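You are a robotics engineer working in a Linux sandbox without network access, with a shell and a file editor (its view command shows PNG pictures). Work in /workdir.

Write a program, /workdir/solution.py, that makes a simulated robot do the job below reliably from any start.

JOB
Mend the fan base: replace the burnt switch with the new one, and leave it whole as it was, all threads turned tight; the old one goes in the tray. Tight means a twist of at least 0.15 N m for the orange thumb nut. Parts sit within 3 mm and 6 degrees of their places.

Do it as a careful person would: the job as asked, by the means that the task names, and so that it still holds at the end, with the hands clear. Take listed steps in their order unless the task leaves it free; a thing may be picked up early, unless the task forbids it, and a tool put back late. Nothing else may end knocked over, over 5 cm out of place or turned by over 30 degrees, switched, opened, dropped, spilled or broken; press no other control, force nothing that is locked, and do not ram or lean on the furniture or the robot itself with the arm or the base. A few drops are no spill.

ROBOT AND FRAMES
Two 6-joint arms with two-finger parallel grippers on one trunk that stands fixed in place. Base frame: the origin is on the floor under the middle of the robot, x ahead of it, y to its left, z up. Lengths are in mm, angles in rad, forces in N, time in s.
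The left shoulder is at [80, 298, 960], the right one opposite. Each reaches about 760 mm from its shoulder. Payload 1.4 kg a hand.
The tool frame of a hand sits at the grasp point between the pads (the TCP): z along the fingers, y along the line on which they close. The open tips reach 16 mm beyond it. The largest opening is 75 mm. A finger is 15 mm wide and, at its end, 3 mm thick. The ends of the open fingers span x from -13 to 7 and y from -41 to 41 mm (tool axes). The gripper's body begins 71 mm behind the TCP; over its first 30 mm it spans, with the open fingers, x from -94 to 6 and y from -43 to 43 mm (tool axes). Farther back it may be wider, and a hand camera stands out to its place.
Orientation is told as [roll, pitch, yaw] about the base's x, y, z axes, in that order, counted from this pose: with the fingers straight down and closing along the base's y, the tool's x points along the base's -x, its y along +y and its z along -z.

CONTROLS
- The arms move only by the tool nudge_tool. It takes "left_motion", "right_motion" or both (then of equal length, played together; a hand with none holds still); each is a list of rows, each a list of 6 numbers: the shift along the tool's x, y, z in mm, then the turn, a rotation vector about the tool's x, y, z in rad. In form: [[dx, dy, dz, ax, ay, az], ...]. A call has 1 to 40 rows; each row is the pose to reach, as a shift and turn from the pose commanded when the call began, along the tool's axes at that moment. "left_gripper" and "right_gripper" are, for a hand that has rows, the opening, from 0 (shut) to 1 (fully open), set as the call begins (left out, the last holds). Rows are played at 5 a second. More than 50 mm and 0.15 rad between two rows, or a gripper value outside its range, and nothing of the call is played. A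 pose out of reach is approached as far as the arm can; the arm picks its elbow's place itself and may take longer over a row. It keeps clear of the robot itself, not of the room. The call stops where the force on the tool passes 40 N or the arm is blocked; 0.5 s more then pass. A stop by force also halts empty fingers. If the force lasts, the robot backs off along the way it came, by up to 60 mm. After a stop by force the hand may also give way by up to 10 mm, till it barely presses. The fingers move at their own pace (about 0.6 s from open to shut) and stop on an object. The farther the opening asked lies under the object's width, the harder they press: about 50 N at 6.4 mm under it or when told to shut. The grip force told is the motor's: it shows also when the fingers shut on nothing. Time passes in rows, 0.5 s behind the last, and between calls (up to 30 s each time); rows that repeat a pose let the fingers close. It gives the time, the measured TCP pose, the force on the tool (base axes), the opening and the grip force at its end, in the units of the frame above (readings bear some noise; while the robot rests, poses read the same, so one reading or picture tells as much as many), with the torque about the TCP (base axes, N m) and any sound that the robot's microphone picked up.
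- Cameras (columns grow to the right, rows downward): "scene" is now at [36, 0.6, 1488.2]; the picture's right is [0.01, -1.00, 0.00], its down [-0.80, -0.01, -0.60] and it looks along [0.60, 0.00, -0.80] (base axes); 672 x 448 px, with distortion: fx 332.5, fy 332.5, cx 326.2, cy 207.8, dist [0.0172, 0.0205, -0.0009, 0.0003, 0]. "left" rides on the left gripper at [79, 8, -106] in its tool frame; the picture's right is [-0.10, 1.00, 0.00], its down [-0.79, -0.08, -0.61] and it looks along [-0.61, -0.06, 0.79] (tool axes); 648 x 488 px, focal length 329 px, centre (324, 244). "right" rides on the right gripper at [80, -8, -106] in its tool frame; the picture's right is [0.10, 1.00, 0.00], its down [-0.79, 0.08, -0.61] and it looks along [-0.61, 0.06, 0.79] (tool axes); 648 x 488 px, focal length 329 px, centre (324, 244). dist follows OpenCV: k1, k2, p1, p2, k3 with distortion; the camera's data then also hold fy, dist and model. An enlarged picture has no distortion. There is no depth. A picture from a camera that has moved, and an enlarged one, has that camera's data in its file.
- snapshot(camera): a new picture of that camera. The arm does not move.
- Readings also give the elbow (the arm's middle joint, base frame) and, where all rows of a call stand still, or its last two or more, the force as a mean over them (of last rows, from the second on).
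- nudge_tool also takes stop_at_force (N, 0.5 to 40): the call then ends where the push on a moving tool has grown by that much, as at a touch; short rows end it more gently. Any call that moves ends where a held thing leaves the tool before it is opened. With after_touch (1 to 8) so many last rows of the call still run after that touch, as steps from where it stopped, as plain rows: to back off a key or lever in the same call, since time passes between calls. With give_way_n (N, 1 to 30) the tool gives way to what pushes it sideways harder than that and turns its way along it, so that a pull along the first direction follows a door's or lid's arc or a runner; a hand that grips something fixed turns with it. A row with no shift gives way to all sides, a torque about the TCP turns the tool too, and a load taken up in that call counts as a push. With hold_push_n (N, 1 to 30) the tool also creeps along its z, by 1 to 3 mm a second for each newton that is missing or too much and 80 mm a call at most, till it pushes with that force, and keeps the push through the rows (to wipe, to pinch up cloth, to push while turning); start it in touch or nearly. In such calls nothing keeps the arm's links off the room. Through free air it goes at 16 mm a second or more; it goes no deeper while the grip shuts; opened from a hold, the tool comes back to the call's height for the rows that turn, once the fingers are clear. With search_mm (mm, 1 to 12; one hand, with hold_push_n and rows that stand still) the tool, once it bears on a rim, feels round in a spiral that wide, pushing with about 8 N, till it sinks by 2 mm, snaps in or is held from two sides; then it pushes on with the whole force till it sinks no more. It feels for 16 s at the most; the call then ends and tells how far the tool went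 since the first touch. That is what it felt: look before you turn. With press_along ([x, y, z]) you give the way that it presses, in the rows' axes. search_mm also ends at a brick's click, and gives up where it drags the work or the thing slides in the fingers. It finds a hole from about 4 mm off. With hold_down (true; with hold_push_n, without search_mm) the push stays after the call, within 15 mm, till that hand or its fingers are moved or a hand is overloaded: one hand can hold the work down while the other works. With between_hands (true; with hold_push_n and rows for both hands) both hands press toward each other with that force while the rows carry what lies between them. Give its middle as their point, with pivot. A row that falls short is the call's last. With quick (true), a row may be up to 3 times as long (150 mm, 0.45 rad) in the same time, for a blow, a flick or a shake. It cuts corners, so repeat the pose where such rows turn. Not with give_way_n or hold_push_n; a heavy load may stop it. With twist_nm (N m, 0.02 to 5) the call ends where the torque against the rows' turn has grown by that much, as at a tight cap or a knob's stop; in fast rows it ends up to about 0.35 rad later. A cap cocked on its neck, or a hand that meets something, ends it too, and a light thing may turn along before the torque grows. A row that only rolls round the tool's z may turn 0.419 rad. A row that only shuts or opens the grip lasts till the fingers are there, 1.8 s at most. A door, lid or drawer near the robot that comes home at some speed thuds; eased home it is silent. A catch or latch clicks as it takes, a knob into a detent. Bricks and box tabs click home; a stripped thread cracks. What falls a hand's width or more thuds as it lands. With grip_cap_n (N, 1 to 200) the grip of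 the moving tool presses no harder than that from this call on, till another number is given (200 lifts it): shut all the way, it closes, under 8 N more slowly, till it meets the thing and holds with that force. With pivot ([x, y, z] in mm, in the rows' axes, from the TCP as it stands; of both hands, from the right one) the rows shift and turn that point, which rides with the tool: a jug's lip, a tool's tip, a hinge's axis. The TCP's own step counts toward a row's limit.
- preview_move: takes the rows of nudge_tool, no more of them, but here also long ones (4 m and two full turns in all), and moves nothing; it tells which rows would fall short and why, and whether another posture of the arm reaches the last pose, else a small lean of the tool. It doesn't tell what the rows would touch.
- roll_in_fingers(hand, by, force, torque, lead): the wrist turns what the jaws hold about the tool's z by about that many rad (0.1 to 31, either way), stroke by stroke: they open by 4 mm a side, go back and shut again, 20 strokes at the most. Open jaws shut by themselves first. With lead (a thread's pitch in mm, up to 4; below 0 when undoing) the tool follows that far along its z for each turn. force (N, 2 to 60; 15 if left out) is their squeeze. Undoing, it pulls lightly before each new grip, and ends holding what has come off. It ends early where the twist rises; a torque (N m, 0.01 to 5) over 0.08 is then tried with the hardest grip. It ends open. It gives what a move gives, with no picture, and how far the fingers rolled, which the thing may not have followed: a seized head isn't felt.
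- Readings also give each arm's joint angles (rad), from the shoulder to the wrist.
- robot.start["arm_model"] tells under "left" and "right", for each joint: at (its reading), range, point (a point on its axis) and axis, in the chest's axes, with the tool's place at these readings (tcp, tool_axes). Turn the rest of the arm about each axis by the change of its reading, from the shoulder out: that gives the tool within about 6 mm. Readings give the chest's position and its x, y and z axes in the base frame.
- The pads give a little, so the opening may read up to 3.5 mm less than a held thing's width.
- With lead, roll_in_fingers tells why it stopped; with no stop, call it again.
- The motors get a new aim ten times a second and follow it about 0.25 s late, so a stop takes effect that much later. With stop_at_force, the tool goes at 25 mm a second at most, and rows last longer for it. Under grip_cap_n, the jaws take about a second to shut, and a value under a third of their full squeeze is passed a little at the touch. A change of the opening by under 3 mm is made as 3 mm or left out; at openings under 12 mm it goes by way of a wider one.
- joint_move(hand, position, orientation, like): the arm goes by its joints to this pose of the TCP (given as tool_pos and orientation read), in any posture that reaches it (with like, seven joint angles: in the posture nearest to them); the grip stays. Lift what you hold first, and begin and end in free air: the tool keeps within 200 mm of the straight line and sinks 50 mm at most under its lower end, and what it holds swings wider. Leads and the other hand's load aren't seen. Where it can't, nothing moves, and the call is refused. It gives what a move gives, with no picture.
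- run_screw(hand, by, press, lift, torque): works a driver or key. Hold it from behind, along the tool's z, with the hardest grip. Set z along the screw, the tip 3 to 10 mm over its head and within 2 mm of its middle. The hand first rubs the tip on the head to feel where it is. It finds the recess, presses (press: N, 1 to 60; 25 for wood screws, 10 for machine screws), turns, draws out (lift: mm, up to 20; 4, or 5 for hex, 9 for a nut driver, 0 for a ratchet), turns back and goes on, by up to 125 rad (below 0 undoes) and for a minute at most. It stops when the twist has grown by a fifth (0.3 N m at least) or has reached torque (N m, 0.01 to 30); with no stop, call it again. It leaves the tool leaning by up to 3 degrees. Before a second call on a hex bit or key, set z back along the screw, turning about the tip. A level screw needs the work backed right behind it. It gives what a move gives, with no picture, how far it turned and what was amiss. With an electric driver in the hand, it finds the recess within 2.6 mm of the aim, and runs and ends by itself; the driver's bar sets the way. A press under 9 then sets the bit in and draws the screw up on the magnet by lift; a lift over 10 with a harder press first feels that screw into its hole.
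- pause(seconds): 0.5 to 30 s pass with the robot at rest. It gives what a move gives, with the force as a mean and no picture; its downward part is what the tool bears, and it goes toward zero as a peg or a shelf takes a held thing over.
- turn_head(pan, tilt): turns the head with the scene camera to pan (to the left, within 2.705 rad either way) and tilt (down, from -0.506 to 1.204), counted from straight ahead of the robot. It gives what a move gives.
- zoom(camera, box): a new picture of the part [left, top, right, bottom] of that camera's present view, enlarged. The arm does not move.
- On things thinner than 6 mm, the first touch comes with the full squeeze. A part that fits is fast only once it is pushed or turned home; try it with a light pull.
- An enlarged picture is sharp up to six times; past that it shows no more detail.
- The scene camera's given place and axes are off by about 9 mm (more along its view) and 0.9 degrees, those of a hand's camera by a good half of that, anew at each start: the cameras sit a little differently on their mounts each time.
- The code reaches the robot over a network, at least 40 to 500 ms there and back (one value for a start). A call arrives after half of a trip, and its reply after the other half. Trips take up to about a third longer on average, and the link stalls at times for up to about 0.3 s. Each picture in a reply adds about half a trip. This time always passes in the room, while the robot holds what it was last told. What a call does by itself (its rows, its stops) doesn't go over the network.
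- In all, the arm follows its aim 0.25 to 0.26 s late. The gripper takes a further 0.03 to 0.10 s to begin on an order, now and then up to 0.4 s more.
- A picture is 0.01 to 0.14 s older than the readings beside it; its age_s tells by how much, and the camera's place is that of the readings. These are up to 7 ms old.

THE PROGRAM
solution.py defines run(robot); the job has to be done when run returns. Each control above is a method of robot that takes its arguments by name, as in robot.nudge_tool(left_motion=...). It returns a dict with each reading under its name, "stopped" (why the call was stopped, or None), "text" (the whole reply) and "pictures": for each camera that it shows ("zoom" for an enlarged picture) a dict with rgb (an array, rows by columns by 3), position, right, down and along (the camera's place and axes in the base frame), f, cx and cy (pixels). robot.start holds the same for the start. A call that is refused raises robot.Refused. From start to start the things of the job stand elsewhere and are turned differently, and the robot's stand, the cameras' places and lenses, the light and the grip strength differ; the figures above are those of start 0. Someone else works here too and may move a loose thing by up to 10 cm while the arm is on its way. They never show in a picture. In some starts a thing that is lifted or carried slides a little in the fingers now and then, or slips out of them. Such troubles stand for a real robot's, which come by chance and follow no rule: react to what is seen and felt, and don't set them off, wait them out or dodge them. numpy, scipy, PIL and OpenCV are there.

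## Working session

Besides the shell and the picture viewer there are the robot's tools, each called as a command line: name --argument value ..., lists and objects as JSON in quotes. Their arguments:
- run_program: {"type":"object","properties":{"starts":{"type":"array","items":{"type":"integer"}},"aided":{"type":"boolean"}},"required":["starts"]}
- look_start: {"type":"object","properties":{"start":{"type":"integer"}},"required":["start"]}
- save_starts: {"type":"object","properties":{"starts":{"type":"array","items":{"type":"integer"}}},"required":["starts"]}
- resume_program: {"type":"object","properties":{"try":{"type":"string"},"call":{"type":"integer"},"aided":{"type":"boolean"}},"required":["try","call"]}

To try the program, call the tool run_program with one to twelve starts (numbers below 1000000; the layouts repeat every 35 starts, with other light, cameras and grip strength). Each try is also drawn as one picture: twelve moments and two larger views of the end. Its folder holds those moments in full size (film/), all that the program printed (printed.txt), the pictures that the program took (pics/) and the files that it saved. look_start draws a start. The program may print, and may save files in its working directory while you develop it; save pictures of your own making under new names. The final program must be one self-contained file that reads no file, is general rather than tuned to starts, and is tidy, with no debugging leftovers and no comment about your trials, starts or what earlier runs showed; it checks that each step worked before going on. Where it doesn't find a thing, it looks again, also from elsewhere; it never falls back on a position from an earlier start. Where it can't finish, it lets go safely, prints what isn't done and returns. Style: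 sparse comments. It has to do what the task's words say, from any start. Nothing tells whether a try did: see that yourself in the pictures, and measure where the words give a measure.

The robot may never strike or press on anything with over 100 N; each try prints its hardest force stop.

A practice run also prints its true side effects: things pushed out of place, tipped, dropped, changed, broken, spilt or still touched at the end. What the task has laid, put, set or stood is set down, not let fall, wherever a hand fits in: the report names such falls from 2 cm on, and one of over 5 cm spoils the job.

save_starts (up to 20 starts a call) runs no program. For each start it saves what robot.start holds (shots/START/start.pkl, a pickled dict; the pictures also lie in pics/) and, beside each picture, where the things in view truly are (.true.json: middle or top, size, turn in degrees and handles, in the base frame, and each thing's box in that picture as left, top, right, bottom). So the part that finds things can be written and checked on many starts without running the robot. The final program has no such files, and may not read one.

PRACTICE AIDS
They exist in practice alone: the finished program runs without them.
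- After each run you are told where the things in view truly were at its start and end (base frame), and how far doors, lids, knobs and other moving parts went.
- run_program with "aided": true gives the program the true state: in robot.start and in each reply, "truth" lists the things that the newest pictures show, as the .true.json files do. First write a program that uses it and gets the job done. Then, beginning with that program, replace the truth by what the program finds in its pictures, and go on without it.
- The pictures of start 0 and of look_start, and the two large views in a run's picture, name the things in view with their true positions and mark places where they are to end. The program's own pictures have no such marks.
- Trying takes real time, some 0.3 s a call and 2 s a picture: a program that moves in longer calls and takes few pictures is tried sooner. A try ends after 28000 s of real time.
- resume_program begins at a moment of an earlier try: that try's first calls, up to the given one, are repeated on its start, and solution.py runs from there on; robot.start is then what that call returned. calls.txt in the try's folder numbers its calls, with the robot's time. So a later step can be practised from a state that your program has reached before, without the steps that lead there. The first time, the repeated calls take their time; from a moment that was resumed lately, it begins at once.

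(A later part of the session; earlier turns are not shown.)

run_program --starts '[0,1,2,3,4,5,6,7,8,9,10,11]' --aided true

```text
start 0: the program ran to its end; ended at 39 s after 15 calls; force stops 0; side effects: none; picture: runs/016_start0/film.png
truly, at the start (base frame, mm): black base cover middle [530.0, 150.0, 838.0], turned -90.0 degrees; new switch middle [526.0, -195.0, 748.0], turned 176.0 degrees; orange thumb nut middle [474.0, 218.0, 828.0], turned -90.0 degrees; orange thumb nut middle [586.0, 82.0, 828.0], turned -90.0 degrees; scrap top [550.0, -104.0, 744.0], turned -175.0 degrees; switch block middle [420.0, -90.0, 745.0], turned -90.0 degrees; tray middle [550.0, -104.0, 754.0], turned -175.0 degrees
truly, at the end (base frame, mm): black base cover middle [530.0, 150.0, 838.0], turned -90.0 degrees; new switch middle [526.0, -195.0, 748.0], turned 176.0 degrees; orange thumb nut middle [474.0, 218.0, 828.0], turned -90.0 degrees; orange thumb nut middle [586.0, 82.0, 828.0], turned -90.0 degrees; scrap top [550.0, -104.0, 744.0], turned -175.0 degrees; switch block middle [420.0, -90.0, 745.0], turned -90.0 degrees; tray middle [550.0, -104.0, 754.0], turned -175.0 degrees; leaflet middle [777.0, 159.0, 873.0], turned -90.0 degrees

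start 1: the program ran to its end; ended at 37 s after 15 calls; force stops 0; side effects: none; picture: runs/016_start1/film.png
truly, at the start (base frame, mm): black base cover middle [480.0, 150.0, 838.0], turned -90.0 degrees; new switch middle [337.0, 51.0, 748.0], turned 20.0 degrees; orange thumb nut middle [424.0, 218.0, 828.0], turned -90.0 degrees; orange thumb nut middle [536.0, 82.0, 828.0], turned -90.0 degrees; scrap top [478.0, -82.0, 744.0], turned 70.0 degrees; switch block middle [370.0, -90.0, 745.0], turned -90.0 degrees; tray middle [478.0, -82.0, 754.0], turned 70.0 degrees
truly, at the end (base frame, mm): black base cover middle [480.0, 150.0, 838.0], turned -90.0 degrees; new switch middle [337.0, 51.0, 748.0], turned 20.0 degrees; orange thumb nut middle [424.0, 218.0, 828.0], turned -90.0 degrees; orange thumb nut middle [536.0, 82.0, 828.0], turned -90.0 degrees; scrap top [478.0, -82.0, 744.0], turned 70.0 degrees; tray middle [478.0, -82.0, 754.0], turned 70.0 degrees; switch block middle [370.0, -90.0, 745.0], turned -90.0 degrees; leaflet middle [772.0, 141.0, 873.0], turned -78.0 degrees

start 2: the program ran to its end; ended at 45 s after 15 calls; force stops 0; side effects: none; picture: runs/016_start2/film.png
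truly, at the start (base frame, mm): black base cover middle [480.0, 150.0, 838.0], turned -90.0 degrees; new switch middle [346.0, -177.0, 748.0], turned -168.0 degrees; orange thumb nut middle [424.0, 218.0, 828.0], turned -90.0 degrees; orange thumb nut middle [536.0, 82.0, 828.0], turned -90.0 degrees; scrap top [506.0, -118.0, 744.0], turned -169.0 degrees; switch block middle [370.0, -90.0, 745.0], turned -90.0 degrees; tray middle [506.0, -118.0, 754.0], turned -169.0 degrees
truly, at the end (base frame, mm): black base cover middle [480.0, 150.0, 838.0], turned -90.0 degrees; new switch middle [346.0, -177.0, 748.0], turned -168.0 degrees; orange thumb nut middle [424.0, 218.0, 828.0], turned -90.0 degrees; orange thumb nut middle [536.0, 82.0, 828.0], turned -90.0 degrees; scrap top [506.0, -118.0, 744.0], turned -169.0 degrees; switch block middle [370.0, -90.0, 745.0], turned -90.0 degrees; tray middle [506.0, -118.0, 754.0], turned -169.0 degrees; leaflet middle [760.0, 252.0, 873.0], turned -95.0 degrees

start 3: the program ran to its end; ended at 39 s after 15 calls; force stops 0; side effects: none; picture: runs/016_start3/film.png
truly, at the start (base frame, mm): black base cover middle [480.0, 200.0, 838.0], turned -90.0 degrees; new switch middle [398.0, 57.0, 752.0], turned 0.0 degrees; orange thumb nut middle [424.0, 268.0, 828.0], turned -90.0 degrees; orange thumb nut middle [536.0, 132.0, 828.0], turned -90.0 degrees; scrap top [510.0, -36.0, 744.0], turned 153.0 degrees; switch block middle [370.0, -40.0, 745.0], turned -90.0 degrees; tray middle [510.0, -36.0, 754.0], turned 153.0 degrees
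truly, at the end (base frame, mm): black base cover middle [480.0, 200.0, 838.0], turned -90.0 degrees; new switch middle [398.0, 57.0, 752.0], turned 0.0 degrees; orange thumb nut middle [424.0, 268.0, 828.0], turned -90.0 degrees; orange thumb nut middle [536.0, 132.0, 828.0], turned -90.0 degrees; scrap top [510.0, -36.0, 744.0], turned 153.0 degrees; switch block middle [370.0, -40.0, 745.0], turned -90.0 degrees; tray middle [510.0, -36.0, 754.0], turned 153.0 degrees; leaflet middle [752.0, 248.0, 873.0], turned -106.0 degrees

start 4: the program ran to its end; ended at 39 s after 15 calls; force stops 0; side effects: none; picture: runs/016_start4/film.png
truly, at the start (base frame, mm): black base cover middle [380.0, 150.0, 838.0], turned -90.0 degrees; new switch middle [375.0, -29.0, 748.0], turned 51.0 degrees; orange thumb nut middle [324.0, 218.0, 828.0], turned -90.0 degrees; orange thumb nut middle [436.0, 82.0, 828.0], turned -90.0 degrees; scrap top [470.0, -150.0, 744.0], turned -90.0 degrees; tray middle [470.0, -150.0, 754.0], turned -90.0 degrees; switch block middle [270.0, -90.0, 745.0], turned -90.0 degrees; leaflet middle [617.0, 256.0, 873.0], turned -81.0 degrees
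truly, at the end (base frame, mm): black base cover middle [380.0, 150.0, 838.0], turned -90.0 degrees; new switch middle [375.0, -29.0, 748.0], turned 51.0 degrees; orange thumb nut middle [324.0, 218.0, 828.0], turned -90.0 degrees; orange thumb nut middle [436.0, 82.0, 828.0], turned -90.0 degrees; scrap top [470.0, -150.0, 744.0], turned -90.0 degrees; switch block middle [270.0, -90.0, 745.0], turned -90.0 degrees; leaflet middle [617.0, 256.0, 873.0], turned -81.0 degrees; tray middle [470.0, -150.0, 754.0], turned -90.0 degrees

start 5: the program ran to its end; ended at 39 s after 14 calls; force stops 0; side effects: none; picture: runs/016_start5/film.png
truly, at the start (base frame, mm): black base cover middle [410.0, -127.0, 838.0], turned -135.0 degrees; new switch middle [193.0, -272.0, 748.0], turned -147.0 degrees; orange thumb nut middle [419.0, -40.0, 828.0], turned -135.0 degrees; orange thumb nut middle [402.0, -215.0, 828.0], turned -135.0 degrees; scrap top [258.0, -323.0, 744.0], turned -128.0 degrees; tray middle [258.0, -323.0, 754.0], turned -128.0 degrees; switch block middle [163.0, -219.0, 745.0], turned -135.0 degrees; leaflet middle [589.0, -303.0, 873.0], turned -128.0 degrees
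truly, at the end (base frame, mm): black base cover middle [410.0, -127.0, 838.0], turned -135.0 degrees; new switch middle [193.0, -272.0, 748.0], turned -147.0 degrees; orange thumb nut middle [419.0, -40.0, 828.0], turned -135.0 degrees; orange thumb nut middle [402.0, -215.0, 828.0], turned -135.0 degrees; scrap top [258.0, -323.0, 744.0], turned -128.0 degrees; leaflet middle [589.0, -303.0, 873.0], turned -128.0 degrees; tray middle [258.0, -323.0, 754.0], turned -128.0 degrees; switch block middle [163.0, -219.0, 745.0], turned -135.0 degrees

start 6: the program ran to its end; ended at 39 s after 15 calls; force stops 0; side effects: none; picture: runs/016_start6/film.png
truly, at the start (base frame, mm): black base cover middle [530.0, 150.0, 838.0], turned -90.0 degrees; new switch middle [444.0, 3.0, 753.0], turned 110.0 degrees; orange thumb nut middle [474.0, 218.0, 828.0], turned -90.0 degrees; orange thumb nut middle [586.0, 82.0, 828.0], turned -90.0 degrees; scrap top [559.0, -83.0, 744.0], turned -94.0 degrees; switch block middle [420.0, -90.0, 745.0], turned -90.0 degrees; tray middle [559.0, -83.0, 754.0], turned -94.0 degrees
truly, at the end (base frame, mm): black base cover middle [530.0, 150.0, 838.0], turned -90.0 degrees; new switch middle [444.0, 3.0, 753.0], turned 110.0 degrees; orange thumb nut middle [474.0, 218.0, 828.0], turned -90.0 degrees; orange thumb nut middle [586.0, 82.0, 828.0], turned -90.0 degrees; scrap top [559.0, -83.0, 744.0], turned -94.0 degrees; switch block middle [420.0, -90.0, 745.0], turned -90.0 degrees; tray middle [559.0, -83.0, 754.0], turned -94.0 degrees; leaflet middle [819.0, 127.0, 873.0], turned -80.0 degrees

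start 7: the program ran to its end; ended at 46 s after 16 calls; force stops 0; side effects: none; picture: runs/016_start7/film.png
truly, at the start (base frame, mm): black base cover middle [480.0, 150.0, 838.0], turned -90.0 degrees; orange thumb nut middle [424.0, 218.0, 828.0], turned -90.0 degrees; orange thumb nut middle [536.0, 82.0, 828.0], turned -90.0 degrees; scrap top [477.0, -85.0, 744.0], turned -106.0 degrees; switch block middle [370.0, -90.0, 745.0], turned -90.0 degrees; tray middle [477.0, -85.0, 754.0], turned -106.0 degrees
truly, at the end (base frame, mm): black base cover middle [480.0, 150.0, 838.0], turned -90.0 degrees; new switch middle [597.0, 115.0, 748.0], turned 90.0 degrees; orange thumb nut middle [424.0, 218.0, 828.0], turned -90.0 degrees; orange thumb nut middle [536.0, 82.0, 828.0], turned -90.0 degrees; scrap top [477.0, -85.0, 744.0], turned -106.0 degrees; switch block middle [370.0, -90.0, 745.0], turned -90.0 degrees; tray middle [477.0, -85.0, 754.0], turned -106.0 degrees; leaflet middle [780.0, 98.0, 873.0], turned -74.0 degrees

start 8: the program ran to its end; ended at 41 s after 15 calls; force stops 0; side effects: none; picture: runs/016_start8/film.png
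truly, at the start (base frame, mm): black base cover middle [530.0, 150.0, 838.0], turned -90.0 degrees; new switch middle [336.0, 164.0, 748.0], turned 180.0 degrees; orange thumb nut middle [474.0, 218.0, 828.0], turned -90.0 degrees; orange thumb nut middle [586.0, 82.0, 828.0], turned -90.0 degrees; scrap top [606.0, -67.0, 744.0], turned -54.0 degrees; switch block middle [420.0, -90.0, 745.0], turned -90.0 degrees; tray middle [606.0, -67.0, 754.0], turned -54.0 degrees
truly, at the end (base frame, mm): black base cover middle [530.0, 150.0, 838.0], turned -90.0 degrees; new switch middle [336.0, 164.0, 748.0], turned 180.0 degrees; orange thumb nut middle [474.0, 218.0, 828.0], turned -90.0 degrees; orange thumb nut middle [586.0, 82.0, 828.0], turned -90.0 degrees; scrap top [606.0, -67.0, 744.0], turned -54.0 degrees; switch block middle [420.0, -90.0, 745.0], turned -90.0 degrees; tray middle [606.0, -67.0, 754.0], turned -54.0 degrees; leaflet middle [825.0, 46.0, 873.0], turned -81.0 degrees

start 9: the program ran to its end; ended at 41 s after 15 calls; force stops 0; side effects: none; picture: runs/016_start9/film.png
truly, at the start (base frame, mm): black base cover middle [480.0, 200.0, 838.0], turned -90.0 degrees; new switch middle [339.0, 192.0, 748.0], turned 132.0 degrees; orange thumb nut middle [424.0, 268.0, 828.0], turned -90.0 degrees; orange thumb nut middle [536.0, 132.0, 828.0], turned -90.0 degrees; scrap top [570.0, -100.0, 744.0], turned -90.0 degrees; tray middle [570.0, -100.0, 754.0], turned -90.0 degrees; switch block middle [370.0, -40.0, 745.0], turned -90.0 degrees
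truly, at the end (base frame, mm): black base cover middle [480.0, 200.0, 838.0], turned -90.0 degrees; new switch middle [339.0, 192.0, 748.0], turned 132.0 degrees; orange thumb nut middle [424.0, 268.0, 828.0], turned -90.0 degrees; orange thumb nut middle [536.0, 132.0, 828.0], turned -90.0 degrees; scrap top [570.0, -100.0, 744.0], turned -90.0 degrees; switch block middle [370.0, -40.0, 745.0], turned -90.0 degrees; tray middle [570.0, -100.0, 754.0], turned -90.0 degrees; leaflet middle [783.0, 113.0, 873.0], turned -88.0 degrees

start 10: the program ran to its end; ended at 39 s after 14 calls; force stops 0; side effects: none; picture: runs/016_start10/film.png
truly, at the start (base frame, mm): black base cover middle [530.0, 100.0, 838.0], turned -90.0 degrees; new switch middle [340.0, 9.0, 748.0], turned 88.0 degrees; orange thumb nut middle [474.0, 168.0, 828.0], turned -90.0 degrees; orange thumb nut middle [586.0, 32.0, 828.0], turned -90.0 degrees; scrap top [539.0, -139.0, 744.0], turned -134.0 degrees; switch block middle [420.0, -140.0, 745.0], turned -90.0 degrees; tray middle [539.0, -139.0, 754.0], turned -134.0 degrees
truly, at the end (base frame, mm): black base cover middle [530.0, 100.0, 838.0], turned -90.0 degrees; new switch middle [340.0, 9.0, 748.0], turned 88.0 degrees; orange thumb nut middle [474.0, 168.0, 828.0], turned -90.0 degrees; orange thumb nut middle [586.0, 32.0, 828.0], turned -90.0 degrees; scrap top [539.0, -139.0, 744.0], turned -134.0 degrees; switch block middle [420.0, -140.0, 745.0], turned -90.0 degrees; tray middle [539.0, -139.0, 754.0], turned -134.0 degrees; leaflet middle [785.0, -25.0, 873.0], turned -97.0 degrees

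start 11: the program ran to its end; ended at 37 s after 15 calls; force stops 0; side effects: none; picture: runs/016_start11/film.png
truly, at the start (base frame, mm): black base cover middle [445.0, -163.0, 838.0], turned -135.0 degrees; new switch middle [225.0, -146.0, 748.0], turned -124.0 degrees; orange thumb nut middle [454.0, -75.0, 828.0], turned -135.0 degrees; orange thumb nut middle [437.0, -250.0, 828.0], turned -135.0 degrees; scrap top [315.0, -333.0, 744.0], turned -86.0 degrees; tray middle [315.0, -333.0, 754.0], turned -86.0 degrees; switch block middle [198.0, -255.0, 745.0], turned -135.0 degrees; leaflet middle [676.0, -411.0, 873.0], turned -134.0 degrees
truly, at the end (base frame, mm): black base cover middle [445.0, -163.0, 838.0], turned -135.0 degrees; new switch middle [225.0, -146.0, 748.0], turned -124.0 degrees; orange thumb nut middle [454.0, -75.0, 828.0], turned -135.0 degrees; orange thumb nut middle [437.0, -250.0, 828.0], turned -135.0 degrees; scrap top [315.0, -333.0, 744.0], turned -86.0 degrees; tray middle [315.0, -333.0, 754.0], turned -86.0 degrees; switch block middle [198.0, -255.0, 745.0], turned -135.0 degrees; leaflet middle [676.0, -411.0, 873.0], turned -134.0 degrees
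```

```bash
cd /workdir; cat runs/016_start7/log.txt | cut -c1-190; for k in 0 1 2 3 4 5 6 8 9 10 11; do echo "-- $k"; grep -hE "search|recognise|sight|Trouble|Error|cpu|^base" runs/016_start$k/log.txt | sed -E 's/ +/ /g' | cut -c1-130 | tr '\n' ';'; echo; done
```

```text
   0 mount left [  71.55    9.18 -106.02] 0.96
   0 mount right [  70.1    -7.21 -103.38] 0.92
   1 8 r n31  [ 255.6 -500.  1031.6] lag [-1.2  2.6 -0.6] [ 0.2  0.5 -0.2] F [-1.5  1.2 -1. ] M [-0.03  0.03  0.  ] w 75.0  
   2 12 l n20  [ 254.3  501.1 1032.4] lag [-2.5 -1.5  0.2] [0.  0.4 0.4] F [-1.1 -1.1 -1. ] M [0.02 0.03 0.02] w 75.0  
   7 search leaflet 0.99 [302.8 -52.4  -1.1] tilt 0.0 yaw 15.6
   7 search tray 0.73 [  -4.4 -234.8    0.1] tilt 0.0 yaw 73.5
base [464.42 158.78 748.63] 0.9037613198213119 clutter [array([-109., -241.,    6.]), array([  82., -704.,   50.])] 2.287443439
CHECKPOINT 0 call 7
   9 23 l n27 g75 [-54.1  10.7 196.5] lag [-2.1  1.3  1.3] [0.2 0.3 0.4] F [-2.5  0.6 -0.6] M [0.04 0.02 0.04] w 75.0  
  10   sight fan base 0.98 337 change [-15.1   5.5  13.3] [ 1.52 -1.38  2.01]
  11 29 l n23 g75 [ 82.3  74.2 125.4] lag [-1.7  0.9  0.8] [0.5 0.2 0.5] F [ 0.1 -0.6  0.7] M [0.01 0.04 0.01] w 75.0  
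  12   sight fan base 0.97 252 change [-3.7  1.1 -2.8] [-0.56 -0.34 -0.03]
  13 recognise new switch 0.55 0.76 [113.8 -44.2   5.5] tilt 89.7 yaw 91.1
[ -0.01  -0.01  -0.01   0.01   0.03   0.02 -20.87  -4.04   5.14] [ 79.8  77.7 118.8] tilt 157.1 yaw -86.5
  14 37 l n31  [-228.3  347.   293.4] lag [ 1.1 -0.7 -1.2] [-0.1 -0.3 -0.8] F [ 0.1  0.4 -1. ] M [ 0.03 -0.04 -0.03] w 75.0  
  15 46 r n40 g75 [-60.3 -59.1 177. ] lag [ 3.2 -0.1  0.7] [ 0.6 -0.6 -0.7] F [-2.4 -3.  -0.9] M [ 0.05 -0.04  0.  ] w 75.0  
  16   sight fan base 0.84 231 change [-12.1   7.2   6.7] [-1.62 -2.46  6.32]
[ 0.03 -0.01 -0.    0.    0.   -0.09 -3.66 -0.12  1.9 ] [-73.3 -52.9 182.2] tilt 150.0 yaw 42.1
CHECKPOINT 1 call 16
cpu 3.909497119
-- 0
 7 search leaflet 1.0 [249.5 10.5 -0.9] tilt 0.0 yaw 0.3; 7 search tray 0.83 [ 17.8 -253.2 0.7] tilt 0.0 yaw 4.3;base [520.63 154.71 750.03] 0.609399583555624 clutter [array([-109., -240., 6.]), array([ 34., -740., 50.])] 2.47802168; 9 recognise new switch 0.78 0.84 [ 6.1 -351.2 1. ] tilt 89.5 yaw 176.0; 11 sight fan base 0.98 331 change [-9.7 5.1 11.9] [ 0.39 -0.43 -1.33]; 15 sight fan base 0.96 231 change [-14.5 2.9 8.3] [ 1.74 0.88 -1.53];cpu 3.8896479900000003;
-- 1
 7 search leaflet 1.0 [294.1 -9.5 -0.2] tilt 0.0 yaw 12.3; 7 search tray 0.74 [ -3.2 -231.9 0. ] tilt 0.0 yaw 69.8;base [472.92 145.22 746.29] 0.460354365553904 clutter [array([-109., -241., 6.]), array([ 46., -785., 50.])] 1.9712298389999998; 9 recognise new switch 0.79 0.94 [-147.5 -96.8 1.8] tilt 88.4 yaw 19.5; 11 sight fan base 0.98 329 change [-8.6 -1.8 6.7] [1.04 0.63 1.23]; 15 sight fan base 0.81 236 change [-6.7 -1.7 8.4] [-0.37 -3.35 1.04];cpu 3.127639188;
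-- 2
 7 search leaflet 0.99 [280.6 102.2 0.1] tilt 0.0 yaw -4.9; 7 search tray 0.83 [ 23.9 -267.2 0.7] tilt 0.0 yaw 10.3;base [482.94 154.61 753.49] -0.6476804405997001 clutter [array([-110., -240., 6.]), array([ 55., -772., 50.])] 2.538182909; 9 recognise new switch 0.64 0.88 [-124.1 -332. 0.7] tilt 89.8 yaw -168.3; 11 sight fan base 0.98 317 change [ 0.2 7.5 13.7] [-1.73 1.42 0.28]; 15 sight fan base 0.97 260 change [ 0.1 7.5 16.1] [ 0.68 -1.26 -0.12];cpu 3.8635964289999998;
-- 3
 7 search leaflet 1.0 [272.2 48.3 0.1] tilt 0.0 yaw -16.1; 7 search tray 0.81 [ 27.8 -236. 0.4] tilt 0.0 yaw 153.4;base [472.51 196.26 747.67] -0.17654169556426294 clutter [array([-110., -240., 6.]), array([ 97., -710., 50.])] 2.4841282199999997; 9 recognise new switch 0.85 0.96 [ -84.3 -138.3 6. ] tilt 117.2 yaw -1.1; 11 sight fan base 0.87 291 change [-8. -2.3 8.7] [2.11 0.19 1.91]; 15 sight fan base 0.82 256 change [-8.9 -8.3 4.4] [0.16 0.4 0.76];cpu 3.7151949600000003;
-- 4
 7 search leaflet 0.98 [238.3 106.8 -0.6] tilt 0.0 yaw 9.7; 7 search tray 0.73 [ 88.1 -299.6 0.5] tilt 0.0 yaw 89.9;base [384. 147.55 728.77] 0.3324799337358732 clutter [array([-109., -241., 6.]), array([ 139., -775., 50.])] 2.600580429; 9 recognise new switch 0.73 0.79 [ -11.5 -181.1 5.5] tilt 90.6 yaw 52.8; 11 sight fan base 0.96 298 change [ 0.9 -2.2 -10.5] [-1.5 0.99 1.51]; 15 sight fan base 0.89 283 change [ 5.6 -18. -13.8] [-2.05 1.26 0.42];cpu 3.849525887;
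-- 5
 7 search leaflet 0.96 [251.8 3.1 -0.5] tilt 0.0 yaw 6.9; 7 search tray 0.74 [ 29.4 -245.6 -0.1] tilt 0.0 yaw 96.5;base [ 422.47 -124.21 741.01] -45.14093094676989 clutter [array([ -96., -198., 6.])] 2.378761309; 9 recognise new switch 0.54 0.64 [ -43.8 -250.3 3.6] tilt 90.2 yaw -101.9; 11 sight fan base 0.9 292 change [12.5 4.8 -1.2] [ 0.91 -0.53 0.31]; 14 sight fan base 0.94 252 change [12.4 -4.4 -0.9] [-1.67 2.27 0.72];cpu 3.7416235880000004;
-- 6
 7 search leaflet 1.0 [290.7 -23.4 0.1] tilt 0.0 yaw 9.9; 7 search tray 0.73 [ 27.1 -232.9 -0.1] tilt 0.0 yaw 85.9;base [527.49 149.73 735.5 ] -0.4976894875398603 clutter [array([-109., -241., 6.]), array([ 5., -787., 50.])] 2.1782481199999997; 9 recognise new switch 0.81 0.85 [ -82.8 -154.2 1.3] tilt 88.8 yaw 126.2; 11 sight fan base 0.97 306 change [-4. 4.6 -4.7] [1.16 2.13 0.19]; 15 sight fan base 0.86 180 change [-6.9 12.5 2.2] [ 0.1 -5.52 3.71];cpu 3.33480951;
-- 8
 7 search leaflet 0.99 [ 296.6 -104.4 -0.5] tilt 0.0 yaw 9.1; 7 search tray 0.57 [ 73.7 -216.8 0.2] tilt 0.0 yaw 125.5;base [535.13 146.41 743.79] -0.13666779984251684 clutter [array([-109., -241., 6.]), array([ 25., -748., 50.])] 2.549834739; 9 recognise new switch 0.77 0.91 [-185.1 10.6 -0.2] tilt 89.5 yaw -179.7; 11 sight fan base 0.96 298 change [ 3.2 -1.2 3.1] [-0.15 1.17 1.99]; 15 sight fan base 0.72 145 change [3.5 6.7 8.9] [ 1.62 -3.97 0.94];cpu 3.894759129;
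-- 9
 7 search leaflet 1.0 [304.3 -86.7 -0.1] tilt 0.0 yaw 2.2; 7 search tray 0.72 [ 87.9 -298.9 0.3] tilt 0.0 yaw 90.1;base [474.2 184.56 746.77] -0.8528397780062679 clutter [array([-109., -241., 6.]), array([ 97., -711., 50.])] 2.438245529; 9 recognise new switch 0.77 0.82 [-137.2 -14.2 2. ] tilt 89.7 yaw 124.4; 11 sight fan base 0.98 315 change [ -6.7 -15.8 8.4] [-0.19 -1.23 -0.2 ]; 15 sight fan base 0.97 310 change [ -6.4 -19.5 3.3] [0.24 0.71 0.71];cpu 3.615296379;
-- 10
 7 search leaflet 1.0 [ 256. -124.8 -0.2] tilt 0.0 yaw -6.5; 7 search tray 0.73 [ 6. -238.8 0.6] tilt 0.0 yaw 45.4;base [524.02 104.95 752.71] 0.5086632251952395 clutter [array([-109., -240., 6.]), array([ -4., -763., 50.])] 2.04405607; 9 recognise new switch 0.76 0.83 [-193.4 -96.8 4.5] tilt 90.7 yaw 86.7; 11 sight fan base 0.95 331 change [-6.9 16.8 7.9] [ 1.32 4.72 -1.19]; 14 sight fan base 0.94 252 change [-3. 1.5 11.5] [-2.61 -1.58 1.87];cpu 3.21269173;
-- 11
 7 search leaflet 1.0 [342. -10.9 -1.3] tilt 0.0 yaw 1.4; 7 search tray 0.8 [ 25.8 -213.8 0.5] tilt 0.0 yaw 140.0;base [ 450.94 -164.73 757.8 ] -44.60109941396949 clutter [array([ -97., -221., 6.])] 2.1098173399999998; 9 recognise new switch 0.74 0.95 [-162.8 -136.4 3.4] tilt 89.9 yaw -79.4; 11 sight fan base 0.93 224 change [-0.9 -9.3 24.9] [-3.76 -1.72 2.3 ]; 15 sight fan base 0.97 316 change [ 2.5 -5. 17.9] [ 1.93 2.06 -2.06];cpu 3.431664089;
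```

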